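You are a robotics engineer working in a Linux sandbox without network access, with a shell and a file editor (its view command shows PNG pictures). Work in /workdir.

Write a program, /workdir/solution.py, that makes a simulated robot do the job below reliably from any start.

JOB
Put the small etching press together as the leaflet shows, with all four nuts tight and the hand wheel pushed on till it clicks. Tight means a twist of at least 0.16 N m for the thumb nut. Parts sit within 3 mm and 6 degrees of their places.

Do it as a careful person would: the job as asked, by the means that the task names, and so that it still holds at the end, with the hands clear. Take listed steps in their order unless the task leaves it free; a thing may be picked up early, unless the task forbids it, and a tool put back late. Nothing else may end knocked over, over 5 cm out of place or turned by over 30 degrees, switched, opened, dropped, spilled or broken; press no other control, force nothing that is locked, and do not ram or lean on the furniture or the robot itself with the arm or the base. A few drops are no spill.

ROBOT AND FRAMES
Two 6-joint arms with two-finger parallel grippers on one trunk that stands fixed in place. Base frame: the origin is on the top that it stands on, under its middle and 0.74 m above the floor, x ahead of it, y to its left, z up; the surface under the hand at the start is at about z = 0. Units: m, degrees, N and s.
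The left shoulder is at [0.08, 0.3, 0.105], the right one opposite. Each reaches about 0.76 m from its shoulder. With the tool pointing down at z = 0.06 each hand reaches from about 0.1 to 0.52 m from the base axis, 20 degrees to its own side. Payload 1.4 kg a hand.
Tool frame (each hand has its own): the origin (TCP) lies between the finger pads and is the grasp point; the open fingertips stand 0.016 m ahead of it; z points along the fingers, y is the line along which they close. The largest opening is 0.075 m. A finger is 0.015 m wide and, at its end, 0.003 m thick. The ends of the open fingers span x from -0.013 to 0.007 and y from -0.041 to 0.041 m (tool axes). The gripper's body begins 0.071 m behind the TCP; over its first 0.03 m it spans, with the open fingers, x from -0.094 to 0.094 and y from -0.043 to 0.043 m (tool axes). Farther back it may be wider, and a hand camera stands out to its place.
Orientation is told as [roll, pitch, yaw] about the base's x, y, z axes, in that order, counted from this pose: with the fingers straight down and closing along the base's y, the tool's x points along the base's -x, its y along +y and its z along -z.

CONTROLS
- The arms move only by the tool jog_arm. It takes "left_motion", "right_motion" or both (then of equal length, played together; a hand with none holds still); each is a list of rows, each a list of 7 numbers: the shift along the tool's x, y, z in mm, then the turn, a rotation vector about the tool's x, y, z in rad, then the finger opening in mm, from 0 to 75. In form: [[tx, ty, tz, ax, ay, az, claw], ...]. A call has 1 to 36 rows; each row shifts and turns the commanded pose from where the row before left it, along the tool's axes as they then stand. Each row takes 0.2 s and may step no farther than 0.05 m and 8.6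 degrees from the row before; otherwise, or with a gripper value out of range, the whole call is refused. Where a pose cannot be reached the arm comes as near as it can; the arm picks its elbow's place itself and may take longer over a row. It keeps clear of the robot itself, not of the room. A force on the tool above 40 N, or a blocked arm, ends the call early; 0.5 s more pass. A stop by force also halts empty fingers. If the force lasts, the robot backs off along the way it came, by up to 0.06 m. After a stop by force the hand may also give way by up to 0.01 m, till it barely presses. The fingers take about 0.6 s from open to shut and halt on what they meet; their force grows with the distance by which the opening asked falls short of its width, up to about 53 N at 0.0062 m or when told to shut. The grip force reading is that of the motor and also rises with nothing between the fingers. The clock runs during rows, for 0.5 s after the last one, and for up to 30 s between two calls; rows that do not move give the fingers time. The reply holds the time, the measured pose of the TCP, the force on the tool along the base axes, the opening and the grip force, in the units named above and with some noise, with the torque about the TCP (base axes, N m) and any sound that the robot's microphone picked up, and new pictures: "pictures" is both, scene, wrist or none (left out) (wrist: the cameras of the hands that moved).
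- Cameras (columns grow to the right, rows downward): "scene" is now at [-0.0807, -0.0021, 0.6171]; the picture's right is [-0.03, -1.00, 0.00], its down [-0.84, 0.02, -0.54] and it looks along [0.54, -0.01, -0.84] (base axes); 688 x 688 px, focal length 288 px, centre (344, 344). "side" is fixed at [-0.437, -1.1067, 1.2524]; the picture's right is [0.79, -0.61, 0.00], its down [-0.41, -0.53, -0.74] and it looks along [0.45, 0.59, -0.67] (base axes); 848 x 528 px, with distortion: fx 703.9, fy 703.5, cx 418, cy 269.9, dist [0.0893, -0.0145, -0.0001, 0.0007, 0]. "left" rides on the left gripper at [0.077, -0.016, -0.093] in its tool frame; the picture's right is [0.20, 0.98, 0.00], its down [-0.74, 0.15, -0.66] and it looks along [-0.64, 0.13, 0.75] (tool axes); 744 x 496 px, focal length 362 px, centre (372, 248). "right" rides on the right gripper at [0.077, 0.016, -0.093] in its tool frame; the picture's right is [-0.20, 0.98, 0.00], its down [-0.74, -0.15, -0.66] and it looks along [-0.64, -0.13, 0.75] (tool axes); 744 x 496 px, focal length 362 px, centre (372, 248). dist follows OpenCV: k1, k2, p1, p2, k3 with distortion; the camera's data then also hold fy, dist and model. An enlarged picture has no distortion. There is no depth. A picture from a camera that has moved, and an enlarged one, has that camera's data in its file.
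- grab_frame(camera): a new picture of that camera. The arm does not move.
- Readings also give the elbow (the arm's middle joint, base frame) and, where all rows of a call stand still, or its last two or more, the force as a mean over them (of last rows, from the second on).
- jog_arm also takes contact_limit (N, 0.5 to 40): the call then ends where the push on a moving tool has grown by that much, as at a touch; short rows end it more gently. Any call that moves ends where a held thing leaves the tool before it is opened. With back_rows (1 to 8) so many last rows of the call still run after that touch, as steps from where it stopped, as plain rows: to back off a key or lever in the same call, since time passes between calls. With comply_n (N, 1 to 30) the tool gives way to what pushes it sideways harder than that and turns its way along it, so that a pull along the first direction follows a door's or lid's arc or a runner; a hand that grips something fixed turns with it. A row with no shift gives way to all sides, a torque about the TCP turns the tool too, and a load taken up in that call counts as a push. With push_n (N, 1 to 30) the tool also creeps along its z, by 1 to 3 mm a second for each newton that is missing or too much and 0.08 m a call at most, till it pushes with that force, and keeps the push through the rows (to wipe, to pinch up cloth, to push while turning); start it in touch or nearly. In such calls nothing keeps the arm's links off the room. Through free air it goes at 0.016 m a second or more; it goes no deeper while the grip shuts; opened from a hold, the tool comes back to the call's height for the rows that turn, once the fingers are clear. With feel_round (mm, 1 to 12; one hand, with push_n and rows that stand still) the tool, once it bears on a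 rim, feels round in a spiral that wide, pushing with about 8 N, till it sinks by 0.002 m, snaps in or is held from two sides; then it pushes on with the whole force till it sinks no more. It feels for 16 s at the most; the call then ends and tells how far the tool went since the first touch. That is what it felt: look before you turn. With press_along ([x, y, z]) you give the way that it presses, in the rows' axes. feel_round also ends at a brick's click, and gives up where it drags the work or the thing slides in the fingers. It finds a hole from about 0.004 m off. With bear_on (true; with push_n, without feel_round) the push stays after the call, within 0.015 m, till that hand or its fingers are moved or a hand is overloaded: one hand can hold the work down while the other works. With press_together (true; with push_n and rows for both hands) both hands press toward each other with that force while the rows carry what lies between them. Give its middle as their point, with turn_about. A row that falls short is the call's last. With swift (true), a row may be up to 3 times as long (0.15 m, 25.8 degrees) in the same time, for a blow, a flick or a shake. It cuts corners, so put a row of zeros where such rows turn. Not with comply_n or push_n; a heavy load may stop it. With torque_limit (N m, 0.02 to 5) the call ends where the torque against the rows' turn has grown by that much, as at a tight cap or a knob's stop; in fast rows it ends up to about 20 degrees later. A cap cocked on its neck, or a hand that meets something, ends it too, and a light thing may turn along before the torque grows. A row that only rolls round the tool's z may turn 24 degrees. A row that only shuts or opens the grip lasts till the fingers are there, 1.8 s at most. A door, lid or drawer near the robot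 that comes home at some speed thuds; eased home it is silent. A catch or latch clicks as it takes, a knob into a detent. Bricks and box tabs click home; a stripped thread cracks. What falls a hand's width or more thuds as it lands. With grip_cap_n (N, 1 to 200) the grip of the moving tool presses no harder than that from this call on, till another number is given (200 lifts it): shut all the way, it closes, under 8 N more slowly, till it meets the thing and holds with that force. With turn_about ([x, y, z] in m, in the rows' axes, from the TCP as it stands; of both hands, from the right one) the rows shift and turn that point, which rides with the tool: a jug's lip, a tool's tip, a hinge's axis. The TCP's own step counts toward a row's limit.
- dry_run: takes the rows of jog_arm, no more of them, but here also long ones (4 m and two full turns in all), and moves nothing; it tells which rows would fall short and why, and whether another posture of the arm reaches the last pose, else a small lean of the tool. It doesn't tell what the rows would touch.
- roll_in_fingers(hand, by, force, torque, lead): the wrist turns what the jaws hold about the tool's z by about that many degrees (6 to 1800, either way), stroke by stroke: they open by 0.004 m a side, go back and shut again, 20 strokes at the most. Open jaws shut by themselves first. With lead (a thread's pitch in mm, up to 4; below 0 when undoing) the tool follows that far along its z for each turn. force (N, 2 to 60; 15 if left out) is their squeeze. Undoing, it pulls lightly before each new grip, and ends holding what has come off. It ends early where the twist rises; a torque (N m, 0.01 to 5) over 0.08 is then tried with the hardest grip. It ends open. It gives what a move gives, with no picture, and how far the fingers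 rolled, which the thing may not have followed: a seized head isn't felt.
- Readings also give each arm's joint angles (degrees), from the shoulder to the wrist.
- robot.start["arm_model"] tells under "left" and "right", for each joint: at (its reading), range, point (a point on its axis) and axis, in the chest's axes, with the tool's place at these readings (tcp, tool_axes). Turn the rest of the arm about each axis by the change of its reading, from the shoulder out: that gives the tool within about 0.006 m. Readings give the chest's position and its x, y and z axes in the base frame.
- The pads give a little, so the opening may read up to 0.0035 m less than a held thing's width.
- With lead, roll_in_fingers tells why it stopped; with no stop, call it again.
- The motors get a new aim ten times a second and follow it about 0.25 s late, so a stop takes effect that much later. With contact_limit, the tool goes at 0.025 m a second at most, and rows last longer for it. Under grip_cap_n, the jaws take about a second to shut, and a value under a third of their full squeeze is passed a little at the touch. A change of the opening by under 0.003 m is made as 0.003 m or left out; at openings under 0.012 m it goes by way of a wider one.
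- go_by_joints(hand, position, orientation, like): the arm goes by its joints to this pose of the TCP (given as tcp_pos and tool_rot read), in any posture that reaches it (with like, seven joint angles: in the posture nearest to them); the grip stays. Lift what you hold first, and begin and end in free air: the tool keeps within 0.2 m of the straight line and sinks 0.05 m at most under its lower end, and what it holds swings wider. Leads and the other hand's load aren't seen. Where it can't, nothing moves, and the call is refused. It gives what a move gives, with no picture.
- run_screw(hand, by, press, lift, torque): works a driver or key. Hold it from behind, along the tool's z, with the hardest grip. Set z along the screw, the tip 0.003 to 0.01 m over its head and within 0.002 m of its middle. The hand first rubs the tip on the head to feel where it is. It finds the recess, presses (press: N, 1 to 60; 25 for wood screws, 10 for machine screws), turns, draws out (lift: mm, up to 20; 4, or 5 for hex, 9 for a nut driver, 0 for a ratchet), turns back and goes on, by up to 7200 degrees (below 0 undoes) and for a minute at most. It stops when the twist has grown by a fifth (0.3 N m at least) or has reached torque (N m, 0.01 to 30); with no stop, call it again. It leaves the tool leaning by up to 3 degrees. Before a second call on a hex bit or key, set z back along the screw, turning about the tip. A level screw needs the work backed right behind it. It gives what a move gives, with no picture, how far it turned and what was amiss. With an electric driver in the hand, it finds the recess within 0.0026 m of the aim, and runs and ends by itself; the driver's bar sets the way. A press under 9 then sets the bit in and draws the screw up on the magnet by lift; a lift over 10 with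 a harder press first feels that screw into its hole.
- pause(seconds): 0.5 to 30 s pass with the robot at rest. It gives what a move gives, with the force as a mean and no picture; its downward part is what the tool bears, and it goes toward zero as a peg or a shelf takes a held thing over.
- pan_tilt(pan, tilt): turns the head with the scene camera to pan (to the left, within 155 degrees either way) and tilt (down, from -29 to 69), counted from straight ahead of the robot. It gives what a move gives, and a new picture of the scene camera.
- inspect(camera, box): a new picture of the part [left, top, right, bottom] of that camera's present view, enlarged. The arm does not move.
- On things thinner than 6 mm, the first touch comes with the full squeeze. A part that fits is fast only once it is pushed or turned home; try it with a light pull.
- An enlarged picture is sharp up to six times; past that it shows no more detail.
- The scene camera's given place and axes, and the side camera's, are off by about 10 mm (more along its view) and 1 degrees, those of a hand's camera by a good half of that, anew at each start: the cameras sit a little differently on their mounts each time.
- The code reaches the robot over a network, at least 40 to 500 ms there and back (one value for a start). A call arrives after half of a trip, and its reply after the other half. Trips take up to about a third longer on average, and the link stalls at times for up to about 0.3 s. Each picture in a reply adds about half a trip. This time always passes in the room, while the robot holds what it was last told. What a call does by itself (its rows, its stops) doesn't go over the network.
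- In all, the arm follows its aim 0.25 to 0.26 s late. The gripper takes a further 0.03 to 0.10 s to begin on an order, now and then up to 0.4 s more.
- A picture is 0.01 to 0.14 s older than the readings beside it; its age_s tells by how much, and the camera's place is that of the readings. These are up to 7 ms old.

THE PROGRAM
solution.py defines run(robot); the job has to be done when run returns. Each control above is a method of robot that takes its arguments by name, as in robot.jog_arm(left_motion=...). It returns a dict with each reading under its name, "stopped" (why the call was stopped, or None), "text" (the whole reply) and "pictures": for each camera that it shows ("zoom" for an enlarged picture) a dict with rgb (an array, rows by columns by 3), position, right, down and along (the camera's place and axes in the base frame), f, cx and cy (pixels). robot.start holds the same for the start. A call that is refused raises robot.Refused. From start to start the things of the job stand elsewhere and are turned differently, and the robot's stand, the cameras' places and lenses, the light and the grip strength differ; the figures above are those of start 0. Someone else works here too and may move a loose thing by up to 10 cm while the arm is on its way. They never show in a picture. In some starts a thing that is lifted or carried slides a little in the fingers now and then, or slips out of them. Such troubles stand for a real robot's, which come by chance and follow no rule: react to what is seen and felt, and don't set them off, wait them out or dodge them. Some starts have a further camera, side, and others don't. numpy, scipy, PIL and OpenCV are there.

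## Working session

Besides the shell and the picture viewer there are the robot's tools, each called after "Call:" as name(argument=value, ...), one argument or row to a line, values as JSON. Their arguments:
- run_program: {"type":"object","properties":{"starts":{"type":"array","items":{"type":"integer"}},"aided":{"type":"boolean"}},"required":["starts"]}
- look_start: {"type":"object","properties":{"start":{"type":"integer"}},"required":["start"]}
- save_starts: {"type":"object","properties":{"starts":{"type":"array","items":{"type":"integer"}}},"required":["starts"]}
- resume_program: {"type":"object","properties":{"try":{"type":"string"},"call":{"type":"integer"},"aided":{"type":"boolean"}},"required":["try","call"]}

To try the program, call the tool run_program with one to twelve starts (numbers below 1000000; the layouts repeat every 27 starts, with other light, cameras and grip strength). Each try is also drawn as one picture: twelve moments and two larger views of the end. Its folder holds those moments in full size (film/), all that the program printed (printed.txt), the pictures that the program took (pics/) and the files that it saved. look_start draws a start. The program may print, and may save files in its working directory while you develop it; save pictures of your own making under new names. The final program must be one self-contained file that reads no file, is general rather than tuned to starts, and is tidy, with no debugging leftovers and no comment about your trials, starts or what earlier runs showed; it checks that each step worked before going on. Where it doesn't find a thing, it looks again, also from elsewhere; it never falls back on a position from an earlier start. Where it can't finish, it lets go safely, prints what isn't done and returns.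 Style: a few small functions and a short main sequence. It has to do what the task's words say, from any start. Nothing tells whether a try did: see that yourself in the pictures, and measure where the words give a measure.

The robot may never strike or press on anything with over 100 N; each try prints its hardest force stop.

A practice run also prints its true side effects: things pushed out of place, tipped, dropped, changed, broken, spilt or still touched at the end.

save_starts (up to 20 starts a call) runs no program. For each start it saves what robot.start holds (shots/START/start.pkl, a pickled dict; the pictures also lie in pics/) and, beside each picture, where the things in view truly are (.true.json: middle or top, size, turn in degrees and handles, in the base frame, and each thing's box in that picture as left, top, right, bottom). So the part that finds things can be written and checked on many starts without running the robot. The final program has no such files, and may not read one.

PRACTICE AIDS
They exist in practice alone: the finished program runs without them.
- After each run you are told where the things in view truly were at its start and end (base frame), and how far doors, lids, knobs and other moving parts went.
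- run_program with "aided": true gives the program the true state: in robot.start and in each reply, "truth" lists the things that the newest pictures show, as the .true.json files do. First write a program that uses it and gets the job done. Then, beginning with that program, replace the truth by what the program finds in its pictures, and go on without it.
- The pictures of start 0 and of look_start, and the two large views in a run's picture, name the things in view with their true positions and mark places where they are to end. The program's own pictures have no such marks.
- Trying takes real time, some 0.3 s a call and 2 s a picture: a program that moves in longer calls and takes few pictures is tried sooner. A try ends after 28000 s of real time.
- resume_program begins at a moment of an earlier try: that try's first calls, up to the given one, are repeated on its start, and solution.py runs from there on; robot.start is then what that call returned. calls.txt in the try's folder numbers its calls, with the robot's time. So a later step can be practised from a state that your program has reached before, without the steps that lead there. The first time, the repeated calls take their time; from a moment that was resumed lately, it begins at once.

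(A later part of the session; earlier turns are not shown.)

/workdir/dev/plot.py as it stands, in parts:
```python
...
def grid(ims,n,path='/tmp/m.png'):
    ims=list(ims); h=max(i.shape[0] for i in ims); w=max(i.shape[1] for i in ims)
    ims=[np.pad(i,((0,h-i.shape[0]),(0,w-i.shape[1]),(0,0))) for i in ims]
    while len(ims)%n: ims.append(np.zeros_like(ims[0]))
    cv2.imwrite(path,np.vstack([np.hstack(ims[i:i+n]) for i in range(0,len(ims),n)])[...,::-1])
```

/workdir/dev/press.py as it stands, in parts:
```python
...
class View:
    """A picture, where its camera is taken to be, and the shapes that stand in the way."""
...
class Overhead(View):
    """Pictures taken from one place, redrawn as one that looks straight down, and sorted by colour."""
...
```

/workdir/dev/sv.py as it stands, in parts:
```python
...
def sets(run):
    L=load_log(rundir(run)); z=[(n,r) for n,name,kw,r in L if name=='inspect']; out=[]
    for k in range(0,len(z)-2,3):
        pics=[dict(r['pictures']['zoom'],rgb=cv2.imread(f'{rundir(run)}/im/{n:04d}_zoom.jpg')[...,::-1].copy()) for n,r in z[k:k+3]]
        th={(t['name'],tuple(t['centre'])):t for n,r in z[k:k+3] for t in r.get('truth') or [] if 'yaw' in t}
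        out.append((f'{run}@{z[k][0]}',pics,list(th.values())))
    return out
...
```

```bash
cd /workdir/dev; cat p_3arm.py
```

```text
# ---------------------------------------------------------------- arms

HIGH = .14  # the tool clears the frame at this height
JOINTS = [0, 1, 3, 4, 5, 6]
FRICTION = np.array([.69, 1.32, 1.13, 1.18, 1.33, .9]) * DEG  # how far the command leads a moving joint
PLAY = np.array([.21, .06, .05, .06, .19, .09]) * DEG  # how far its reading leads it
RUN_UP = np.array([.9, .8, 1, -1, 1.7, 1.2]) * DEG  # a shorter move sticks and jumps
STIFFNESS = np.array([75, 80, 80, 10, 10, 6])  # N m per radian


def ease(count):
    return .5 - .5 * np.cos(np.linspace(0, np.pi, count + 1)[1:])


class Arm:
    """One arm. Joint angles count as the motors do; poses are the true ones, as far as they are known."""

    def __init__(self, robot, side):
        self.robot, self.side = robot, side
        model, chest = robot.start['arm_model'][side], np.array(robot.start['chest position'])
        self.home = np.radians(model['at'])[JOINTS]
        self.low, self.high = (np.radians(model['range'])[JOINTS] + (2.5 * DEG, -2.5 * DEG)).T
        self.points, self.axes = np.array(model['point'])[JOINTS] + chest, np.array(model['axis'])[JOINTS]
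        self.tool = pose(Rotation.from_matrix(np.transpose(model['tool_axes'])).as_matrix(), model['tcp'] + chest)
        self.errors, self.sightings, self.frame, self.held = np.zeros(9), [], None, np.eye(4)
        self.command, self.bias, self.claw, self.adrift = self.home, np.zeros(6), 75, False
        self.read(robot.start)
        self.command = self.aim = self.q
        self.mount = inv(self.chain(self.q)[0]) @ camera_pose(robot.start['pictures'][side])

    def chain(self, q):
        """The tool's pose by the motors, and its Jacobian."""
        at, axes, points = np.eye(4), [], []
        for turn, axis, point in zip(rot(self.axes * (q - self.home)[:, None]), self.axes, self.points):
            axes.append(at[:3, :3] @ axis)
            points.append(apply(at, point))
            at = at @ pose(turn, point - turn @ point)
        at = at @ self.tool
        return at, np.vstack([np.cross(axes, at[:3, 3] - points).T, np.transpose(axes)])

    def solve(self, goal, q, low=-np.inf, high=np.inf):
        """Joint angles for a pose; at a joint's end the tool leans rather than miss the place."""
        weight = np.array([1, 1, 1, .03, .03, .03])
        for _ in range(40):
            at, jacobian = self.chain(q)
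            miss, jacobian, free = weight * gap(at, goal), jacobian * weight[:, None], np.ones(6, bool)
            for _ in range(2):
                used = jacobian * free
                step = np.linalg.solve(used.T @ used + 1e-7 * np.eye(6), used.T @ miss)
                free &= ~((q >= high) & (step > 0) | (q <= low) & (step < 0))
            q = np.clip(q + step * .3 / max(.3, np.abs(step).max()), low, high)
            if np.abs(step).max() < 1e-5:
                break
        return q

    def place(self, q, errors=None):
        errors = self.errors if errors is None else errors
        return shift(*errors[6:]) @ self.chain(q + errors[:6])[0]

    def joints(self, goal, near=None):
        offset = self.errors[:6]
        near = self.posture(goal) if near is None else near
        return self.solve(shift(*-self.errors[6:]) @ goal, near + offset, self.low + offset, self.high + offset) - offset

    def reaches(self, goal):
        return norm(gap(self.place(self.joints(goal)), goal) / (.002, .002, .002, .04, .04, .04)) < 1

    def strain(self, goal):
        """How awkward a pose is: a rolled wrist counts a little, joints at their ends count a lot."""
        q = self.joints(goal)
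        ends = np.maximum(6 * DEG - np.minimum(q - self.low, self.high - q), 0).sum()
        return .1 * q[5] ** 2 + 5 * ends + 30 * norm(gap(self.place(q), goal) * (10, 10, 10, 1, 1, 1))

    def posture(self, goal):
        """Rough joint angles for a pose, with the elbow up."""
        out = goal[:3, 3] - .1 * goal[:3, 2] - self.points[0]
        bearing, heading = np.arctan2(out[1], out[0]), np.arctan2(-goal[0, 1], goal[1, 1])
        roll = wrap((heading - bearing) / DEG) * DEG
        return np.array([bearing * np.sign(self.axes[0, 2]), .2, 1.6, 1.2, np.pi / 2, -roll * np.sign(self.axes[0, 2])])

    @property
    def pose(self):
        return self.place(self.q)

    def read(self, reply):
        turn = Rotation.from_euler('xyz', reply[self.side + '_tool_rot'], degrees=True).as_matrix()
        at = pose(turn, reply[self.side + '_tcp_pos']) @ spin('y', 180)
        q = self.solve(at, np.radians(reply[self.side + '_joint angles'])[JOINTS])
        self.q = q - PLAY * np.clip((self.command - q - self.bias) / (FRICTION - PLAY), -1, 1)
        self.width, self.reply = reply[self.side + '_width'] / MM, reply

    def learn(self, frame):
        """Fit the joints' offsets so that the frame, seen from many postures, stands upright and in one place."""
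        in_tool = inv(self.pose) @ frame
        self.sightings = [s for s in self.sightings if np.abs(s[0] - self.q).max() > 4 * DEG][-11:] + [(self.q, in_tool)]

        def misses(errors):
            seen = np.array([gap(upright(frame), self.place(q, errors) @ at) for q, at in self.sightings])
            seen -= seen.mean(0) * (1, 1, 0, 0, 0, 1)
            return np.r_[np.ravel(seen / (MM, MM, MM, .005, .005, .012)), errors / (.01, .01, .01, .04, .04, .05, .008, .008, .004)]
        self.errors = least_squares(misses, self.errors, loss='soft_l1', x_scale=.01, max_nfev=8).x
        return self.pose @ in_tool

    def rows(self, commands):
        """Rows for jog_arm that pass through these commanded joint angles, and the angles of each row."""
        steps = [self.command]
        for command in commands:
            change = gap(self.chain(steps[-1])[0], self.chain(command)[0])
            count = int(max(norm(change[:3]) / .04, norm(change[3:]) / .135)) + 1
            steps += list(np.linspace(steps[-1], command, count + 1)[1:])
        poses = [self.chain(q)[0] for q in steps]
        moves = [untwist(inv(a) @ b) / (MM, MM, MM, 1, 1, 1) for a, b in zip(poses, poses[1:])]
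        return [[*move.tolist(), float(self.claw)] for move in moves], steps[1:]

    def send(self, commands, **options):
        rows, steps = self.rows(commands)
        for k in range(0, len(rows), 36):
            reply = self.robot.jog_arm(**{self.side + '_motion': rows[k:k + 36]}, **options)
            self.command = steps[k:k + 36][-1]
            self.read(reply)
            if reply['stopped'] or 'out of reach' in reply['text']:
                self.lose_track()
                raise Trouble(f"the {self.side} arm was stopped ({reply['stopped'] or 'out of reach'})")

    def lose_track(self):
        self.command, self.bias, self.adrift = self.q, np.zeros(6), True

    def reset(self):
        """In free air: make sure of the command, which the robot changes by itself at a stop or a release."""
        if self.adrift:
            at = self.chain(self.command)[0] @ spin('y', 180)
            self.read(self.robot.go_by_joints(
                hand=self.side, position=at[:3, 3].tolist(), like=self.reply[self.side + '_joint angles'],
                orientation=Rotation.from_matrix(at[:3, :3]).as_euler('xyz', degrees=True).tolist()))
            self.adrift = False

    def follow(self, path, free=True, **options):
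        """Move through these joint angles, each joint led by its friction and its load."""
        start, commands = self.q, []
        lead, way, anchor = np.clip(self.command - start - self.bias, -.6 * FRICTION, .6 * FRICTION), np.zeros(6), start
        idle = np.abs(np.array(path) - start).max(0) < .2 * DEG
        for q in path:
            moves = (np.abs(q - anchor) > .03 * DEG) & ~idle
            way, anchor = np.where(moves, np.sign(q - anchor), way), np.where(moves, q, anchor)
            lead = np.where(moves, way * FRICTION, lead)
            commands.append(np.clip(anchor + self.bias + lead, self.low - 2 * DEG, self.high + 2 * DEG))
        self.send(commands, **options)
        went = free & (np.abs(np.array(path) - path[-1]).max(0) > .7 * DEG)
        self.bias = self.bias + went * np.clip(.6 * (self.command - self.q - lead - self.bias), -.7 * DEG, .7 * DEG)
        self.aim = np.where(idle, self.aim, self.command - lead - self.bias)

    def line(self, goal, step=.01, free=True):
        start, path = self.pose, [self.q]
        change = gap(start, goal)
        for share in ease(int(max(norm(change[:3]) / step, norm(change[3:]) / step / 7)) + 3):
            path.append(self.joints(between(start, goal, share), path[-1]))
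        self.follow(path[1:], free)

    def miss(self, goal):
        """Where the held thing is, seen from its goal."""
        return untwist(inv(goal) @ self.pose @ self.held)

    def run_up(self, q, run):
        """Come to these angles from one side, so that the friction is the same each time."""
        count = int(np.abs(q - run - self.q).max() / .03) + 3
        self.follow([self.q + (q - run - self.q) * share for share in ease(count)] + list(np.linspace(q - run, q, 7)[1:]))

    def approach(self, goal):
        q = self.joints(goal @ inv(self.held), self.q)
        run = np.linalg.solve(self.chain(q)[1], np.r_[goal[:3, 2] * -.006, 0, 0, 0])
        self.run_up(q, np.where(np.abs(run) > .5 * DEG, np.sign(run) * np.maximum(np.abs(run), np.abs(RUN_UP)), RUN_UP))

    def nudge(self, goal):
        """Make good the held thing's sideways miss with the wrist alone."""
        at, jacobian = self.chain(self.q + self.errors[:6])
        speeds = jacobian[:3] + np.cross(jacobian[3:].T, at[:3, :3] @ self.held[:3, 3]).T
        slopes = np.vstack([goal[:3, :2].T @ speeds, goal[:3, 2] @ jacobian[3:]])
        change = np.r_[0, 0, 0, np.linalg.solve(slopes[:, 3:], -self.miss(goal)[[0, 1, 5]])]
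        moves = np.abs(change) > np.array([1, 1, 1, .08, .08, .4]) * DEG
        self.run_up(np.where(moves, self.aim + .6 * change, self.q), RUN_UP * moves)

    def steer(self, look, within, tries=14):
        """Bring the held thing to the goal that look() finds in each new picture, that closely across its z."""
        for _ in range(tries):
            goal = look()
            miss = self.miss(goal)
            note('STEER', fmt(miss))
            if max(norm(miss[:2]), abs(miss[2]), norm(miss[3:5]) * .07) > max(2.5 * MM, within):
                self.approach(goal)
            elif norm(miss[[0, 1, 5]] * (1, 1, .025)) > within:
                self.nudge(goal)
            else:
                return goal
        return look()

    def dip(self, depth):
        """Go down by the shoulder alone, which is straight down at the height of the studs."""
        change = np.eye(6)[1] * -depth / self.chain(self.q)[1][2, 1]
        self.follow(np.linspace(self.q, self.q + change, 7)[1:], False)

    def slide(self, goal, height, step=.002, free=False):
        """Take the held thing straight to a height over its goal."""
        self.line(goal @ shift(z=height) @ inv(self.held), step, free)

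    def lower(self, goal):
        """Take the held thing toward its goal until it bears on something; gives the height that is left."""
        while True:
            height = self.miss(goal)[2]
            step = np.clip(height + .004, .004, .01)
            self.slide(goal, height - step)
            left = self.miss(goal)[2]
            note('LOWER', fmt(self.miss(goal)))
            if height - left < .3 * step or left < -.002:
                return left

    def swing(self, goal):
        change = self.joints(goal) - self.q
        count = int(np.abs(change / (.07, .07, .07, .1, .1, .12)).max()) + 4
        self.follow([self.q + change * share for share in ease(count)])

    def travel(self, goal, height):
        """Go up to a height, over, and down to the goal."""
        def raised(at):
            return shift(z=max(0, height - at[2, 3])) @ at
        if self.pose[2, 3] < height - .01:
            self.line(raised(self.pose), .02)
        self.reset()
        self.swing(raised(goal))
        if goal[2, 3] < height - MM:
            self.line(goal, .02)

    def drag(self, goals):
        """Take a load along: the command leads by more and more, until the joints keep up."""
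        for goal in goals:
            q, lead = self.joints(goal, self.q), self.command - self.q
            self.send([np.clip(q + np.clip(lead, -.25, .25), self.low, self.high)])

    def park(self, outward=85):
        bearing = outward if self.side == 'left' else -outward
        self.travel(flat(*self.points[0, :2], 0, bearing) @ pinch(.26, 0, .135, 0), HIGH)

    def relax(self):
        """Take the push out of the command."""
        self.bias = np.zeros(6)
        for _ in range(2):
            self.send(np.linspace(self.command, self.q, 3)[1:])

    def grip(self, opening, force=200):
        self.claw, self.adrift = opening, self.adrift or self.claw == 0
        with contextlib.suppress(Trouble):
            self.send([self.command], grip_cap_n=force)

    def view(self, blockers=()):
        picture = self.robot.grab_frame(camera=self.side)['pictures'][self.side]
        return View(picture, self.pose @ self.mount, [(finger_shape(round(self.width)), self.pose), *blockers])

    def find_fingers(self):
        """Measure where the camera sits on the hand."""
        view = self.view()
        view.blockers = []
        seen, score = match(view, finger_shape(round(self.width, 1)), self.pose, freedom(self.pose, view.pose, 5, .5), 800)
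        if score > .8:
            self.mount = inv(seen) @ view.pose
        return score > .8
```

```bash
cd /workdir/dev; cat p_4find.py p_5job.py p_6part.py
```

```text
# ---------------------------------------------------------------- finding things

# Against the table's: log of red to green, of blue to green and of brightness; then how far each strays.
COLOURS = {
    'table': (0, 0, -.2, .08, .06, .35), 'shade': (.2, -.1, -1.8, .2, .16, .5), 'brown': (.3, -.09, -.85, .13, .09, .4),
    'blue': (-.49, .41, -1.25, .22, .15, .6), 'grey': (-.06, .12, -1.1, .1, .08, .7),
    'green': (-.24, 0, -1, .1, .1, .45), 'white': (-.07, .13, .3, .08, .07, .2),
    'brass': (.15, -.6, -.5, .15, .25, .8), 'red': (.78, .06, -.55, .3, .12, .6),
}
LOOKS = {  # colour, and the height at which each lies
    'frame': ('blue', 0), 'tray': ('brown', 0), 'lower roller': ('grey', .019), 'bed plate': ('green', .013),
    'felt': ('white', .013), 'bearing bar': ('brass', .016), 'thumb nut': ('grey', .002), 'hand wheel': ('red', .003),
}
TABLE = np.dstack(np.meshgrid(np.arange(.62, 0, -MM), np.arange(.64, -.68, -MM), 0, indexing='ij'))


class Overhead(View):
    """Pictures taken from one place, redrawn as one that looks straight down, and sorted by colour."""

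    def __init__(self, views):
        eye, rgb = views[0].pose[:3, 3], np.zeros(TABLE.shape, np.uint8)
        for view in views:
            cv2.remap(view.rgb, np.float32(view.pixels(TABLE)), None, cv2.INTER_LINEAR, rgb, cv2.BORDER_TRANSPARENT)
        cy, cx, _ = (TABLE[0, 0] - eye) / MM + .5
        super().__init__(dict(rgb=rgb, f=eye[2] / MM, cx=cx, cy=cy), flat(*eye, -90) @ spin('x', 180))
        red, green, blue = np.log(self.smooth[::2, ::2] + 3).transpose(2, 0, 1)
        tint, shown = np.dstack([red - green, blue - green, (red + green + blue) / 3]), rgb[::2, ::2].any(2)
        tint -= np.median(tint[shown & (tint[..., 2] > np.quantile(tint[shown, 2], .6))], 0)
        costs = [(((tint - c[:3]) / c[3:]) ** 2 / 2 + np.log(c[3:])).sum(2) for c in COLOURS.values()]
        self.colours = np.where(shown, np.array(list(COLOURS))[np.argmin(costs, 0)], '')

    def blobs(self, name, count):
        """Poses at which a thing's footprint covers its colour and its surroundings do not."""
        (colour, height), corners, merits = LOOKS[name], SHAPES[name].corners, []
        size, eye = int(norm(corners[:, :2], axis=1).max() / .002) + 6, self.pose[:3, 3]
        for yaw in range(0, 180, 10):
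            inside = np.zeros((2 * size + 1,) * 2, np.float32)
            outline = size - apply(spin('z', yaw), corners)[:, 1::-1] / .002
            cv2.fillConvexPoly(inside, cv2.convexHull(np.int32(outline.round())), 1)
            ring = cv2.dilate(inside, np.ones((9, 9))) - inside
            merits.append(cv2.filter2D(np.float32(self.colours == colour), -1, inside / inside.sum() - ring / ring.sum()))
        cells = np.indices(self.colours.shape).T.swapaxes(0, 1)[..., ::-1] * 2
        rays = np.dstack([cells - self.centre, np.full(self.colours.shape, self.f)]) @ self.pose[:3, :3].T
        places = eye + rays * (height + np.median(corners[:, 2]) - eye[2]) / rays[..., 2:]
        merit = np.max(merits, 0) * (places[..., 0] > .08) * (places[..., 0] < .52)
        for _ in range(count):
            best = np.unravel_index(merit.argmax(), merit.shape)
            if merit[best] > .2:
                yield flat(*places[best][:2], height, 10 * np.argmax([m[best] for m in merits])), merit[best]
            merit[norm(places - places[best], axis=2) < size * .0015] = 0

    def fit(self, shape, guess, spread=1):
        ways = np.vstack([freedom(guess, guess, (4 * spread, 4 * spread, 0), (0, 0, 4 * spread)),
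                          freedom(guess, shift(*self.pose[:3, 3]), (0, 0, 10), 0)])
        return match(self, shape, guess, ways, 200 * spread ** 2)
# ---------------------------------------------------------------- the frame

class Job:
    """What is known of the table: the frame with what is mounted on it, and the loose things."""

    def __init__(self, robot):
        self.robot = robot
        self.left, self.right = self.arms = Arm(robot, 'left'), Arm(robot, 'right')
        self.frame, self.built, self.trays, self.loose, self.busy = None, SHAPES['frame'], [], {}, None

    def use(self, arm):
        """Get the other arm out of the way."""
        if self.busy not in (None, arm):
            self.busy.park()
        self.busy = arm
        return arm

    def see_frame(self, arm, view, spread=1.):
        """The frame's pose in a picture of this arm, which also teaches the arm its errors."""
        guess = self.frame if arm.frame is None else arm.frame
        ways = np.vstack([freedom(guess, guess, (8, 8, 0), (0, 0, 3)), freedom(guess, view.pose, 3, 1.5)]) * spread
        seen, score = match(view, self.built, guess, ways, int(400 * spread ** 2) + 100)
        if score < .5:
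            raise Trouble('the frame is not where it was')
        arm.frame = arm.learn(seen)
        view.move(arm.pose @ arm.mount)
        self.frame = upright(arm.frame)
        return arm.frame

    def frame_moved(self, to):
        self.frame = upright(to)
        for arm in self.arms:
            arm.frame, arm.sightings = None, []

    def room(self, points):
        """How far points are from what stands as high as they: tray rims, loose things, the pole and the arms."""
        edge = np.linspace(-1, 1, 40)
        rim = np.array([(x * .125, y * .123, 0) for t in edge for x, y in ((t, 1), (t, -1), (1, t), (-1, t))])
        posts = [(*place[:2], .003, .02) for tray in self.trays for place in apply(tray, rim)]
        posts += [(.03, 0, .05, 1)] + [(*arm.points[0, :2], .075, 1) for arm in self.arms]
        for name, places in self.loose.items():
            posts += [(*at[:2, 3], .012 if name == 'thumb nut' else .028, at[2, 3] + .032) for at in places]
        posts = np.array(posts)
        apart = norm(points[:, None, :2] - posts[:, :2], axis=2) - posts[:, 2]
        return np.where(points[:, 2:] < posts[:, 3], apart, 1).min(1)


def frame_station(job):
    """The free spot nearest to the one where both arms reach down onto the frame, wheel side to the left."""
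    rim = np.array([(x, y, 0) for x in np.linspace(-.1, .1, 9) for y in (-.055, 0, .055)])
    spots = [shift(x, y) for x in np.arange(.195, .24, .01) for y in np.arange(-.1, .1, .005)]
    return max(spots, key=lambda at: 5 * min(job.room(apply(at, rim)).min(), .015) - norm(at[:2, 3] - (.2, -.03)))


def frame_route(job, station):
    """Poses of the frame on its way: to a spot with room, round, and on to the station."""
    spots = np.array([(x, y, 0) for x in np.arange(.2, .3, .005) for y in np.arange(-.12, .15, .005)])
    spot = spots[np.argmax(5 * np.minimum(job.room(spots), .13) - norm(spots - station[:3, 3], axis=1)), :2]
    yaw, route = yaw_of(job.frame), [job.frame]
    for stop in ([flat(*spot, 0, yaw), shift(*spot)] if abs(yaw) > 20 else []) + [station]:
        start = route[-1]
        change = gap(start, stop)
        count = int(max(norm(change[:3]) / .015, norm(change[3:]) / .13)) + 1
        route += [between(start, stop, (k + 1) / count) for k in range(count)]
    return route


def best_hold(job, route):
    """The arm and the grip on an end wall that take the frame farthest along its route."""
    def progress(hold):
        arm, grip = hold
        angles = [arm.joints(at @ grip) for at in route]
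        good = [arm.reaches(at @ grip) and (at @ grip)[0, 3] < .43 and abs(q[5]) < 1.85 for at, q in zip(route, angles)]
        count = (good + [False]).index(False)
        return count, -max(norm((at @ grip)[:2, 3] - arm.points[0, :2]) for at in route[:count + 1])
    holds = [(arm, pinch(x, 0, .017, heading)) for arm in job.arms for x in (.0796, -.0796) for heading in (90, -90)]
    best = max(holds, key=progress)
    return *best, route[:progress(best)[0]]


def drag_frame(job, route):
    arm, grip, route = best_hold(job, route)
    if len(route) < 2:
        raise Trouble('no arm reaches the frame')
    job.use(arm).grip(45)
    arm.travel(shift(z=.105) @ job.frame @ grip, HIGH)
    frame = job.see_frame(arm, arm.view(), 2)
    arm.line(shift(z=.04) @ frame @ grip)
    frame = job.see_frame(arm, arm.view())
    arm.line(frame @ grip)
    arm.grip(0)
    held = inv(frame) @ arm.pose
    try:
        if not 7 < arm.width < 13:
            raise Trouble("the frame's end wall is not in the fingers")
        arm.drag([shift(z=MM) @ at @ held for at in route[1:] + route[-1:]])
    finally:
        arm.relax()
        arm.grip(40)
        job.frame_moved(arm.pose @ inv(held))
        arm.line(shift(z=.105) @ job.frame @ grip, .02)
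    job.see_frame(arm, arm.view(), 2)


def place_frame(job):
    station = frame_station(job)
    for _ in range(6):
        miss = gap(job.frame, station)
        if norm(miss[:2]) < .015 and abs(miss[5]) < 7 * DEG:
            return
        drag_frame(job, frame_route(job, station))
    raise Trouble('the frame could not be brought within reach')


# ---------------------------------------------------------------- taking and laying in

class Part(NamedTuple):
    name: str
    side: str
    seat: np.ndarray  # in the frame
    grip: np.ndarray  # in the part
    width: float  # mm, between the fingers
    clear: float  # over the seat: where it clears the frame,
    rim: float  # where it meets its guides,
    slack: float  # and where it may be let go
    turns: int = 2  # in how many turns about its z it looks the same
    force: float = 200

    @property
    def shape(self):
        return SHAPES[self.name]


LOWER_ROLLER = Part('lower roller', 'left', shift(z=.0245), pinch(0, .0095, -.004, -90, 13), 28, .1, .066, .014)
BED = Part('bed plate', 'left', shift(z=.0385), pinch(.054, 0, .0005, 0, 8), 56, .078, .004, .002)
FELT = Part('felt', 'right', shift(z=.0445), pinch(.047, 0, -.001, 0), 52, .07, .001, .003, force=12)
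TOP_ROLLER = Part('top roller', 'left', shift(z=.0625), pinch(0, .002, -.004, -90, 10), 28, .064, .028, .004, 1)
BARS = [Part('bearing bar', 'right', shift(0, y, .0775), pinch(0, 0, .002, 0, 8), 16, .044, .022, .004) for y in (.041, -.041)]
NUTS = [Part('thumb nut', 'right', shift(x, y, .0875), pinch(0, 0, .0045, 0), 22.6, .032, .0125, .0085, 24)
        for y in (.041, -.041) for x in (.026, -.026)]
WHEEL = Part('hand wheel', 'left', shift(0, .0535, .063) @ spin('x', -90) @ spin('z', -90),
             pinch(0, 0, .0225, 0, -35) @ shift(z=.008), 56, .05, .0175, .005, 24)


def holds(arm, part):
    return arm.claw == 0 and abs(arm.width - part.width) < 4


def see_lying(arm, part, at, spread):
    """A part's pose in a new picture; round parts may lean on a tray's rim."""
    view, lean = arm.view(), 3 * (part.turns > 2)
    guesses = [at]
    if lean and spread > 1:
        guesses += [at @ spin('z', turn) @ shift(z=.003) @ spin('x', 22) @ spin('z', -turn) for turn in range(0, 360, 60)]

    def fit(guess):
        ways = np.vstack([freedom(guess, guess, (6, 6, 1.5), (lean, lean, 4 * (not lean))), freedom(guess, view.pose, 2, .7)])
        seen, score = match(view, part.shape, guess, ways * spread, int(300 * spread ** 2) + 100)
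        return seen, score + .03 * (guess is at)
    seen, score = max(map(fit, guesses), key=lambda found: found[1])
    if score < .5:
        raise Trouble(f'the {part.name} is not where it was')
    return seen


def see_held(arm, view, part):
    at = arm.pose @ arm.held
    seen, score = match(view, part.shape, at, freedom(at, arm.pose, (2, .4, 2), (.7, 4, .7)), 200)
    if score < .3:
        raise Trouble(f'the {part.name} is not seen in the fingers')
    arm.held = inv(arm.pose) @ seen
    view.blockers.append((part.shape, seen))


def turned(part, at):
    return [at @ spin('z', 360 * k / part.turns) for k in range(part.turns)]


def best_grip(job, arm, part, at):
    """Of the grips that suit a part, the one with room for the hand in an easy posture."""
    half = part.width / 2 + 9
    hand = MM * np.array(box((-10, 6), (-half - 3, half + 3), (13,)) + box((-27, 7), (-half - 6, half + 6), (-13,)) +
                         box((-90, 0, 95), (-30, 30), (-75,)))
    leans = (0, -15, 15, -30, 30) if at[2, 2] < .98 and part.turns > 2 else (0,)

    def merit(choice):
        tool = at @ choice[0] @ choice[1]
        return min(job.room(apply(tool, hand)).min(), .008) * 100 - arm.strain(tool) - 2 * choice[2] ** 2
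    middle = shift(z=.009)
    return max(((turn, middle @ spin('y', lean) @ inv(middle) @ part.grip, lean * DEG)
                for turn in turned(part, np.eye(4)) for lean in leans), key=merit)[:2]


def take(job, arm, part, at):
    """Pick a part up; leaves its pose in the tool with the arm."""
    def look():
        nonlocal seen
        seen = see_lying(arm, part, seen, 1)
        return shift(z=.018) @ seen
    job.use(arm).grip(min(part.width + 18, 75))
    turn, grip = best_grip(job, arm, part, at)
    arm.travel(shift(z=.06) @ at @ turn @ grip, HIGH)
    seen = see_lying(arm, part, at, 2)
    turn, grip = best_grip(job, arm, part, pose(seen[:3, :3], at[:3, 3]))
    seen, arm.held = seen @ turn, inv(grip)
    arm.travel(shift(z=.025) @ seen @ grip, seen[2, 3] + .07)
    arm.steer(look, 1.5 * MM, 5)
    arm.line(shift(z=(seen @ grip - arm.pose)[2, 3]) @ arm.pose, .003, False)
    arm.held = shift(y=-(inv(arm.pose) @ seen)[1, 3]) @ inv(arm.pose) @ seen
    arm.grip(0, part.force)
    if not holds(arm, part):
        raise Trouble(f'the {part.name} is not in the fingers')
    arm.line(shift(z=.03) @ arm.pose)
    see_held(arm, arm.view(), part)
    note('HELD', fmt(gap(inv(grip), arm.held)))


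def lay_in(job, arm, part):
    """Aim the held part at its guides and feel it down them; where it lands on their rim, try again."""
    def look(height):
        view = arm.view()
        see_held(arm, view, part)
        return job.see_frame(arm, view) @ seat @ shift(z=height)
    frame = job.frame if arm.frame is None else arm.frame
    seat = min(turned(part, part.seat), key=lambda at: arm.strain(frame @ at @ shift(z=part.rim) @ inv(arm.held)))
    above = frame @ seat @ shift(z=part.clear) @ inv(arm.held)
    arm.travel(above, max(above[2, 3], .125))
    goal, hover = arm.steer(lambda: look(part.clear), 3.5 * MM, 3) @ shift(z=-part.clear), part.rim + .0045
    for x, y in [(0, 0)] * 2 + [(.5, 0), (-.5, 0), (0, .5), (0, -.5)] * 2:
        arm.slide(goal, hover + .006, .006, arm.miss(goal)[2] > hover)
        goal = arm.steer(lambda: look(hover) @ shift(x * MM, y * MM), .7 * MM) @ shift(z=-hover)
        if part.seat[2, 3] > .07:
            arm.dip(arm.miss(goal)[2] - part.rim + .004)
        arm.lower(goal)
        miss = arm.miss(look(0))
        note('LOW', part.name, fmt(miss))
        if miss[2] < part.slack and norm(miss[:2]) < (6 if part.rim > .01 else 1.6) * MM:
            return
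    raise Trouble(f'the {part.name} does not go in')


def let_go(arm, part, height):
    arm.relax()
    arm.grip(min(part.width + 12, 75))
    arm.line(shift(*(arm.pose @ arm.held)[:3, 2] * height) @ arm.pose, free=False)


def check_seat(job, arm, part):
    """Where the part lies in the frame, and how well it is seen there."""
    view = arm.view()
    frame = job.see_frame(arm, view)
    view.blockers.append((job.built, frame))
    seat = frame @ part.seat
    seen, score = match(view, part.shape, seat, freedom(seat, seat, (2, 2, 3), (1, 1, 2)))
    return inv(frame) @ seen, score


def calibrate(job, arm):
    """Look at the frame from a few postures."""
    job.use(arm).grip(75)
    sign = 1 if arm.side == 'left' else -1
    for heading, lean in ((-80 * sign, 15), (0, 8)):
        arm.travel(job.frame @ flat(0, 0, 0, heading) @ pinch(.025, 0, .13, 0, lean), HIGH)
        job.see_frame(arm, arm.view(), 2)
        note('CAL', np.degrees(arm.errors[:6]).round(1), arm.errors[6:] * 1e3)
```

```bash
cd /workdir/dev; cat p_7nut.py p_8wheel.py p_9main.py; echo ------; cat rig.py; echo ------; cat sol_full26.py
```

```text
# ---------------------------------------------------------------- the thumb nuts

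SNUG = .38  # N m as read, of which about .1 is the wrist's friction


def stroke_poses(arm, part):
    """Tool poses round a nut, clockwise, as far as the wrist rolls."""
    stud = upright(arm.frame, arm.frame[2, 3]) @ part.seat
    out = stud[:2, 3] - arm.points[0, :2]
    middle = np.arctan2(out[1], out[0]) / DEG - yaw_of(stud)
    return [stud @ pinch(0, 0, .0065, middle + turn) for turn in np.linspace(108, -108, 30)]


def twist_on(arm):
    """Turn on in small steps; tells whether the twist stays at a tight nut's."""
    twists = [0]
    while len(twists) < 16 and arm.q[5] < arm.high[5] - 3 * DEG and min(twists[-2:]) < SNUG:
        arm.send([arm.solve(arm.chain(arm.command)[0] @ spin('z', 2), arm.command)])
        twists.append(arm.reply[arm.side + '_moment'][2])
    note('TWIST', twists, round(arm.width, 1), round(arm.q[5] / DEG, 1))
    arm.relax()
    return min(twists[-2:]) >= SNUG


def tighten(job, arm, part):
    """Turn a nut down its stud, stroke by stroke, till it bears on the bar and is tight."""
    arm.relax()
    arm.held, tight = np.eye(4), False
    for _ in range(22):
        arm.grip(36)
        arm.reset()
        at, score = check_seat(job, arm, part)
        miss = gap(part.seat, at)
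        note('NUT', fmt(miss), round(score, 2), tight)
        if score < .5 or norm(miss[:2]) > 3 * MM:
            raise Trouble('the thumb nut is not on its stud')
        if tight and miss[2] < 2 * MM:
            return
        poses = stroke_poses(arm, part)
        path = [arm.joints(at) for at in poses]
        arm.follow(path[np.argmin([abs(q[5] - arm.q[5]) for q in path])::-1])
        arm.approach(poses[0])
        arm.grip(0)
        with contextlib.suppress(Trouble):
            arm.follow(path[1:], False, torque_limit=.18)
        tight = holds(arm, part) and bool(arm.reply['stopped']) and twist_on(arm)
    raise Trouble('a thumb nut does not get tight')


# ---------------------------------------------------------------- the hand wheel

def hand_over(job, at):
    """The right arm sets the wheel down where the left one can take it at a slant."""
    arm, part = job.right, WHEEL._replace(grip=pinch(0, 0, .017, 0))
    take(job, arm, part, at)
    spots = np.array([(job.frame[0, 3] + .175, y, 0) for y in np.arange(-.1, .15, .01)])
    spot = shift(*spots[np.argmax(job.room(spots))])
    goal = min(turned(part, spot), key=lambda at: arm.strain(at @ inv(arm.held)))
    arm.travel(shift(z=.02) @ goal @ inv(arm.held), .1)
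    arm.lower(goal)
    at = upright(arm.pose @ arm.held)
    let_go(arm, part, .05)
    return at


def back_up(job):
    """Set the right hand's fingertips against the far cheek."""
    def look():
        return job.see_frame(arm, arm.view()) @ shift(y=-.008) @ touch
    arm, touch = job.right, pinch(0, -.0505, .056, 90, 55)
    arm.grip(36)
    arm.held = np.eye(4)
    arm.travel(job.frame @ shift(y=-.03) @ touch, HIGH)
    arm.steer(look, 3 * MM, 3)
    arm.line(arm.frame @ shift(y=.002) @ touch, .003, False)


def press_together(job, rest, forces):
    """Both hands push along the shaft with these forces, each joint led as far as its softness asks."""
    rows = {}
    for arm, q, sign in zip(job.arms, rest, (-1, 1)):
        give = arm.chain(q + arm.errors[:6])[1][:3].T @ job.frame[:3, 1] * sign / STIFFNESS
        rows[arm.side + '_motion'], steps = arm.rows([q + give * force for force in forces])
        arm.command = steps[-1]
    reply = job.robot.jog_arm(**rows)
    for arm in job.arms:
        arm.read(reply)
    return reply


def push_home(job):
    """Push the wheel harder and harder against the other hand, till it clicks."""
    back_up(job)
    rest, clicked = [arm.q for arm in job.arms], False
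    for force in range(3, 46, 3):
        reply = press_together(job, rest, np.linspace(force - 3, force, 5)[1:])
        clicked = 'snap' in reply.get('heard', '') or 'click' in reply.get('heard', '')
        note('PUSH', force, reply['left_ft_force'], reply['right_ft_force'], reply.get('heard'))
        if clicked or reply['stopped'] or 'out of reach' in reply['text']:
            break
    if not (reply['stopped'] or 'out of reach' in reply['text']):
        press_together(job, rest, np.linspace(force, 0, force // 2 + 2)[1:])
    else:
        for arm in job.arms:
            arm.lose_track()
    job.right.line(job.frame @ shift(y=-.03) @ inv(job.frame) @ job.right.pose, free=False)
    job.right.park()
    if not clicked:
        raise Trouble('the hand wheel does not click')


# ---------------------------------------------------------------- the job

def fetch(job, arm, part):
    if not job.loose.get(part.name):
        seek(job, part.name)
    at = job.loose[part.name].pop(0)
    if part is WHEEL and at[1, 3] < -.11:
        at = hand_over(job, at)
    take(job, arm, part, at)


def settle(job, arm, part):
    """Let a part go in its seat, make it fast, and see that it sits right."""
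    if part is WHEEL:
        push_home(job)
    if part.name == 'thumb nut':
        tighten(job, arm, part)
    let_go(arm, part, min(part.clear, .06))
    at, score = check_seat(job, arm, part)
    note('SEAT', part.name, fmt(gap(part.seat, at)), round(score, 2), tr(robot_log, part.name), tr(robot_log, 'press frame'))
    job.built = job.built.plus(part.shape, at, False)


def withdraw(job, part):
    """After trouble: take the hands straight up, with the part if it is still held."""
    for arm in job.arms:
        with contextlib.suppress(Trouble):
            arm.relax()
            if arm.claw == 0 and not holds(arm, part):
                arm.grip(min(arm.width + 12, 75))
            arm.line(shift(z=max(HIGH - arm.pose[2, 3], 0)) @ arm.pose, free=False)


def mount(job, part):
    arm = getattr(job, part.side)
    for _ in range(4):
        try:
            if not holds(arm, part):
                fetch(job, arm, part)
            lay_in(job, job.use(arm), part)
            return settle(job, arm, part)
        except Trouble as trouble:
            print(f'{trouble}; looking again')
            note('TROUBLE', trouble)
            withdraw(job, part)
            survey(job)
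    raise Trouble(f'the {part.name} could not be mounted')


def wake(job):
    for arm in job.arms:
        for outward in (15, 0, 35):
            arm.park(outward)
            if arm.find_fingers():
                break
------
"""dev wrapper: logging, overlays of matches, state snapshots"""
import sys, os, pickle, time, glob, importlib.util, shutil
import numpy as np, cv2
from kin import Log, load_log, rundir
if os.getcwd().startswith('/workdir/runs/'):
    shutil.copy('/workdir/dev/press.py','press.py'); sys.path.insert(0,os.getcwd())
import press as P
from press import *
NAME={id(v):k for k,v in SHAPES.items()}
def draw(view,items,scale=2,crop=None):
    im=cv2.resize((255*(view.rgb/255.)**.6).astype(np.uint8),None,fx=scale,fy=scale,interpolation=cv2.INTER_CUBIC); U=[]
    for sh,M in items:
        E,u,n,w=view.outline(sh,M); U.append(u)
        for p,r in zip(u,w): cv2.circle(im,tuple(int(v) for v in ((p+.5)*scale-.5)*16),14,(255,0,0) if r>.5 else (0,255,0),-1,cv2.LINE_AA,4)
    if crop is not None and sum(map(len,U)):
        U=np.vstack(U)*scale; a=np.maximum(U.min(0)-crop,0).astype(int); b=(U.max(0)+crop).astype(int); im=im[a[1]:b[1],a[0]:b[0]]
    return im
SEEN={}
def sname(sh):
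    if id(sh) in NAME: return NAME[id(sh)]
    if id(sh) not in SEEN:
        SEEN[id(sh)]=(f'shape{len(SEEN)}',sh); os.makedirs('shapes',exist_ok=True)
        pickle.dump(sh,open(f'shapes/{SEEN[id(sh)][0]}.pkl','wb'))
    return SEEN[id(sh)][0]
def sget(n,run): return SHAPES[n] if n in SHAPES else pickle.load(open(f'{rundir(run)}/shapes/{n}.pkl','rb'))
def hook(robot,verbose=True):
    robot=Log(robot); raw=P.match; f=open('matches.pkl','wb'); init=P.View.__init__
    def vinit(self,picture,*a,**k): init(self,picture,*a,**k); self.n=robot.n
    def match(view,shape,at,ways,tries=400):
        out=raw(view,shape,at,ways,tries)
        pickle.dump(dict(n=view.n,f=view.f,centre=view.centre,pose=view.pose,bl=[(sname(s),p) for s,p in view.blockers],shape=sname(shape),at=at,ways=ways,tries=tries,out=out),f); f.flush()
        if verbose: note(f'match {sname(shape)} {out[1]:.2f} moved {fmt(gap(at,out[0]))}')
        return out
    follow=P.Arm.follow
    def fol(self,path,*a,**k):
        try: follow(self,path,*a,**k)
        finally: note('   follow miss',fmt(gap(self.place(path[-1]),self.pose)),'dq',np.degrees(self.q-path[-1]).round(2),'bias',np.degrees(self.bias).round(1))
    P.Arm.follow=fol
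    P.match=match; P.View.__init__=vinit; P.robot_log=robot; P.note=note; P.fmt=fmt; P.tr=tr
    return robot
def note(*a):
    with open('notes.txt','a') as f: print(P.robot_log.n,*a,file=f)
def truth_survey(job,noise=.008):
    """stand-in for the scene survey"""
    th={}; rng=np.random.default_rng(1)
    for t in job.robot.start['truth']: th[t['name'],tuple(t['centre'])]=t
    job.trays=[]; job.loose={}
    for t in th.values():
        x,y,z=t['centre']; x,y=np.array([x,y])+rng.normal(size=2)*noise; n=t['name'].replace(' pad',''); yaw=t.get('yaw',0)
        if n=='press frame': job.frame=flat(x,y,0,yaw+180)
        elif 'tray' in n: job.trays.append(flat(x,y,0,yaw))
        elif n in SHAPES:
            z={'lower roller':z,'top roller':z,'bed plate':z-.003,'felt':z-.002,'bearing bar':z,'thumb nut':z-.007,'hand wheel':z-.0145}[n]
            job.loose.setdefault(n,[]).append(flat(x+.01*(n=='top roller'),y,z,yaw+180))
def matches(run):
    out=[]
    with open(rundir(run)+'/matches.pkl','rb') as f:
        while True:
            try: out.append(pickle.load(f))
            except EOFError: return out
def review(run,m):
    files=sorted(glob.glob(f"{rundir(run)}/im/{m['n']:04d}_*.jpg"))
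    return View(dict(rgb=cv2.imread(files[0])[...,::-1].copy(),f=m['f'],cx=m['centre'][0]+.5,cy=m['centre'][1]+.5),m['pose'],[(sget(n,run),p) for n,p in m['bl']])
class Pick(pickle.Pickler):
    def persistent_id(s,o): return 'robot' if isinstance(o,Log) else 'S'+NAME[id(o)] if id(o) in NAME else None
def save(job,tag):
    with open(f'state_{tag}.pkl','wb') as f: Pick(f).dump(job)
    print(f'== {tag}: call {job.robot.n} clock {max(a.reply["clock"] for a in job.arms)}')
def load(robot,run,tag):
    class Un(pickle.Unpickler):
        def persistent_load(s,k): return robot if k=='robot' else SHAPES[k[1:]]
    return Un(open(f'{rundir(run)}/state_{tag}.pkl','rb')).load()
def fmt(d): return f'[{d[0]*1e3:.1f} {d[1]*1e3:.1f} {d[2]*1e3:.1f} | {d[3]/DEG:.1f} {d[4]/DEG:.1f} {d[5]/DEG:.1f}]'
def tr(robot,name): return [(t['centre'],t['yaw'],t['tilt']) for t in robot.truth if name in t['name']]
def txt(r): return [l for l in r['text'].split('\n') if not l.startswith(('clock','left_','right_','chest','head','left joints','right joints'))]
def rebuilt(job):
    old=job.built; job.built=copy.copy(SHAPES['frame']); job.built.planes=job.built.planes+old.planes[len(job.built.planes):]
def tiles(job):
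    sc=View(job.robot.start['pictures']['scene']); out=[]
    for y in (.36,-.03,-.42):
        u=np.clip(sc.pixels(np.array([.26,y,0])),115,688-115).round()
        out.append(job.robot.inspect(camera='scene',box=[int(v) for v in (*(u-115),*(u+115))]))
    return out
def fake_survey(job,noise=.006):
    for arm in job.arms: arm.park()
    job.busy=None; first=job.frame is None
    th={(t['name'],tuple(t['centre'])):t for r in [job.robot.start]*first+tiles(job) for t in r.get('truth') or []}
    rng=np.random.default_rng(job.robot.n); job.trays=[]; job.loose={}
    note('TRUTH',[(t['name'],t['centre'],t.get('yaw'),t.get('tilt')) for t in th.values() if 'tray' not in t['name'] and 'yaw' in t])
    fr=[flat(*t['centre'][:2],0,t['yaw']+180) for t in th.values() if t['name']=='press frame'][0]
    if first or norm(gap(job.frame,fr)[:2])>.02: job.frame_moved(fr)
    for t in th.values():
        x,y,z=t['centre']; l=apply(inv(fr),t['centre']); x,y=np.array([x,y])+rng.normal(size=2)*noise; n=t['name'].replace(' pad',''); yaw=t.get('yaw',0)
        if 'tray' in n: job.trays.append(flat(x,y,0,yaw))
        elif n in SHAPES and not(abs(l[0])<.1 and abs(l[1])<.055):
            z={'lower roller':z,'top roller':z,'bed plate':z-.003,'felt':z-.002,'bearing bar':z,'thumb nut':z-.007,'hand wheel':z-.0145}[n]
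            at=flat(x,y,z,yaw+180)
            job.loose.setdefault(n,[]).append(at@shift(y=-.01*(n=='top roller')))
def fake_seek(job,name):
    fake_survey(job)
    if not job.loose.get(name): raise Trouble(f'no {name} is to be seen')
------
import sys; sys.path.insert(0,'/workdir/dev')
from rig import *
def run(robot):
    robot=hook(robot); P.survey=fake_survey; P.seek=fake_seek
    job=Job(robot); wake(job); fake_survey(job); save(job,'woke')
    try:
        for k in range(3):
            try: place_frame(job); break
            except Trouble as e: print(e); note('TROUBLE',e); withdraw(job,WHEEL); fake_survey(job)
        calibrate(job,job.right); calibrate(job,job.left); save(job,'frame')
        for k,part in enumerate([LOWER_ROLLER,BED,FELT,TOP_ROLLER,*BARS,*NUTS,WHEEL]):
            mount(job,part); save(job,f'p{k}')
    except Trouble as e: print('GAVE UP',e)
    fake_survey(job)
```

```bash
cd /workdir/dev; cat sv.py; echo -----; cat sv2.py; echo ----; cat ../solution.py; echo ----; cat lg.py tt.py show.py; ls ../runs/027_start28 ../runs/027_start28/im; cat build.py
```

```text
"""survey data"""
from rig import *; from plot import grid
def sets(run):
    L=load_log(rundir(run)); z=[(n,r) for n,name,kw,r in L if name=='inspect']; out=[]
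    for k in range(0,len(z)-2,3):
        pics=[dict(r['pictures']['zoom'],rgb=cv2.imread(f'{rundir(run)}/im/{n:04d}_zoom.jpg')[...,::-1].copy()) for n,r in z[k:k+3]]
        th={(t['name'],tuple(t['centre'])):t for n,r in z[k:k+3] for t in r.get('truth') or [] if 'yaw' in t}
        out.append((f'{run}@{z[k][0]}',pics,list(th.values())))
    return out
S27=[f'27.{s}' for s in (28,29,30,32,33,34,35,36,37,38,39,40)]; S26=[f'26.{s}' for s in (0,1,2,4,5,6)]
def tpose(t):
    x,y,z=t['centre']; n=t['name'].replace(' pad','').replace('press ',''); yaw=t['yaw']+180
    if n not in SHAPES: return n,flat(x,y,0,yaw)
    z={'frame':0,'lower roller':z,'top roller':z,'bed plate':z-.003,'felt':z-.002,'bearing bar':z,'thumb nut':z-.007,'hand wheel':z-.0145}[n]
    return n,flat(x,y,z,yaw)@shift(y=-.01*(n=='top roller'))
-----
from sv import *
import time
ims=[]; N={'frame':1,'tray':2,'lower roller':2,'bearing bar':2,'thumb nut':4}; good={}; bad={}; lost=[]
for run in (S27+S26)[int(sys.argv[1]):int(sys.argv[2])]:
    tag,pics,th=sets(run)[0]; t0=time.time(); top=Overhead([View(p) for p in pics]); T=[tpose(t) for t in th]
    for name in LOOKS:
        k=0
        for g,m in top.blobs(name,N.get(name,1)+(4 if name not in('frame','tray') else 0)):
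            if name=='frame': at,s=max((top.fit(SHAPES[name],g@spin('z',y),3) for y in range(0,180,30)),key=lambda r:r[1])
            else: at,s=top.fit(SHAPES[name],g,3 if name=='tray' else 1)
            d=min([norm((a[:2,3]-at[:2,3])) for n,a in T if name[-4:] in n]+[1])
            if d<.045: good.setdefault(name,[]).append((round(m,2),round(s,2))); k+=1
            else: bad.setdefault(name,[]).append((round(float(m+s),2),round(float(m),2),round(float(s),2),run,at[:2,3].round(2).tolist()))
        if k!=N.get(name,1): lost.append((run,name,k))
    pal=dict(zip(COLOURS,[(200,190,160),(60,30,20),(120,70,40),(0,0,255),(150,150,150),(0,160,0),(255,255,255),(255,220,0),(255,0,0)])); im=np.zeros(top.colours.shape+(3,),np.uint8)
    for c,v in pal.items(): im[top.colours==c]=v
    ims.append(im)
print(time.time()-t0,lost)
for n,v in good.items(): v=np.array(v); print(n,'colour',np.sort(v[:,0])[:4].round(2),'edge',np.sort(v[:,1])[:4],'sum',np.sort(v.sum(1))[:3].round(2),'BAD',sorted(bad.get(n,[]))[::-1][:4])
grid(ims[8:12],2)
----
import sys; sys.path.insert(0,'/workdir/dev')
from rig import *
def run(robot):
    robot=hook(robot)
    job=Job(robot)
    for arm in job.arms: arm.park()
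    scene=View(robot.pan_tilt(pan=0,tilt=57)['pictures']['scene'])
    for y in (.38,-.02,-.42):
        half=.4*scene.f
        u=np.clip(scene.pixels(np.array([.27,y,0])),half,688-half)
        robot.inspect(camera='scene',box=[int(v) for v in (*(u-half),*(u+half))])
----
"""lg.py RUN [from to]: table of calls"""
from kin import *; import sys
run=sys.argv[1]; a,b=(int(v) for v in (sys.argv[2:]+['0','9999'][len(sys.argv)-2:])[:2])
notes={}
try:
    for l in open(rundir(run)+'/notes.txt'): n,t=l.split(' ',1); notes.setdefault(int(n),[]).append(t.rstrip())
except FileNotFoundError: pass
for n,name,kw,r in load_log(rundir(run)):
    if not a<=n<=b: continue
    hs=[h for h in('left','right') if h+'_motion' in kw or kw.get('hand')==h]
    for h in hs:
        if not os.environ.get('Q'): print(n,name[:4],h[0],len(kw.get(h+'_motion',[])),(np.array(r[h+'_tcp_pos'])*1e3).round(1).tolist(),r[h+'_tool_rot'],'F',r[h+'_ft_force'],'M',r[h+'_moment'][2],'w',round(r[h+'_width']*1e3,1),round(r[h+'_grasp_force']),('q',np.array(r[h+'_joint angles'])[J6].tolist()) if os.environ.get('J') else '',r['stopped'] or '',[l for l in r['text'].split('\n') if not l.startswith(('clock','left_','right_','chest','head','left joints','right joints'))] or '')
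    for t in notes.get(n,[]): print('   ',n,t)
"""tt.py RUN name[,name] [a b]: truth changes"""
from kin import *; import sys
a,b=(int(v) for v in (sys.argv[3:]+['0','9999'][len(sys.argv)-3:])[:2]); last={}
for n,name,kw,r in load_log(rundir(sys.argv[1])):
    if not a<=n<=b or not r.get('pictures'): continue
    cur={}
    for t in r.get('truth') or []:
        if any(k in t['name'] for k in sys.argv[2].split(',')) and 'yaw' in t: cur.setdefault(t['name'][-7:],[]).append((*[round(v*1e3) for v in t['centre']],round(t['yaw']),t['tilt']))
    ch={k:v for k,v in cur.items() if last.get(k)!=v}; last.update(cur)
    if ch: print(n,ch)
"""show.py RUN n1 n2 ... : overlays of the matches made in those pictures"""
from rig import *; from plot import grid
run=sys.argv[1]; M=matches(run); ims=[]; sc=float(os.environ.get('S',1)); cols=int(os.environ.get('C',2))
for n in map(int,sys.argv[2:]):
    ms=[m for m in M if m['n']==n]
    if not ms: im=cv2.imread(sorted(glob.glob(f"{rundir(run)}/im/{n:04d}_*.jpg"))[0])[...,::-1]; im=cv2.resize((255*(im/255.)**.6).astype(np.uint8),None,fx=sc,fy=sc)
    else: im=draw(review(run,ms[-1]),[(sget(m['shape'],run),m['out'][0]) for m in ms],sc); print(n,[(m['shape'],round(m['out'][1],2)) for m in ms])
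    im=np.ascontiguousarray(im); cv2.putText(im,str(n),(5,20),0,.7,(255,255,0),2); ims.append(im)
grid(ims,cols)
../runs/027_start28:
__pycache__
calls.txt
film
film.png
im
log.pkl
matches.pkl
notes.txt
pics
press.py
printed.txt
solution.py

../runs/027_start28/im:
0000_left.jpg
0000_right.jpg
0000_scene.jpg
0000_side.jpg
0005_scene.jpg
0006_zoom.jpg
0007_zoom.jpg
0008_zoom.jpg
import glob
open('/workdir/dev/press.py','w').write(''.join(open(f).read() for f in sorted(glob.glob('/workdir/dev/p_*.py'))))
```

```bash
cd /workdir/dev; cat plot.py | head -40; cat > sv3.py <<'E'
from sv import *
ims=[]
for run in sys.argv[1:]:
    tag,pics,th=sets(run)[0]; top=Overhead([View(p) for p in pics])
    ims.append(cv2.resize((255*(top.rgb/255.)**.7).astype(np.uint8),None,fx=.75,fy=.75))
grid(ims,1)
E
python3 build.py; python3 sv3.py 27.28 27.30
```

```text
import numpy as np, cv2
COL=[(200,0,0),(0,140,0),(0,0,220),(0,140,200),(160,0,160),(90,90,90)]
def panel(series,title='',w=420,h=260,line=True):
    im=np.full((h,w,3),255,np.uint8)
    X=np.concatenate([s[0] for s in series]);Y=np.concatenate([s[1] for s in series])
    x0,x1,y0,y1=X.min(),X.max()+1e-9,Y.min(),Y.max()+1e-9
    f=lambda x,y:np.c_[45+(np.asarray(x)-x0)/(x1-x0)*(w-55),h-20-(np.asarray(y)-y0)/(y1-y0)*(h-40)].astype(np.int32)
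    for y in np.linspace(y0,y1,5):
        p=f([x0,x1],[y,y]); cv2.line(im,tuple(p[0]),tuple(p[1]),(220,220,220)); cv2.putText(im,f'{y:.3g}',(0,int(p[0,1])+4),0,0.38,(0,0,0))
    for x in np.linspace(x0,x1,4):
        p=f([x],[y0]); cv2.putText(im,f'{x:.3g}',(int(p[0,0])-22,h-4),0,0.38,(0,0,0))
    for s,c in zip(series,COL*3):
        p=f(*s)
        if line: cv2.polylines(im,[p],False,c,1,cv2.LINE_AA)
        for q in p: cv2.circle(im,tuple(int(v) for v in q),1 if line else 2,c,-1)
    cv2.putText(im,title,(50,12),0,0.45,(0,0,0)); return im
def grid(ims,n,path='/tmp/m.png'):
    ims=list(ims); h=max(i.shape[0] for i in ims); w=max(i.shape[1] for i in ims)
    ims=[np.pad(i,((0,h-i.shape[0]),(0,w-i.shape[1]),(0,0))) for i in ims]
    while len(ims)%n: ims.append(np.zeros_like(ims[0]))
    cv2.imwrite(path,np.vstack([np.hstack(ims[i:i+n]) for i in range(0,len(ims),n)])[...,::-1])
```

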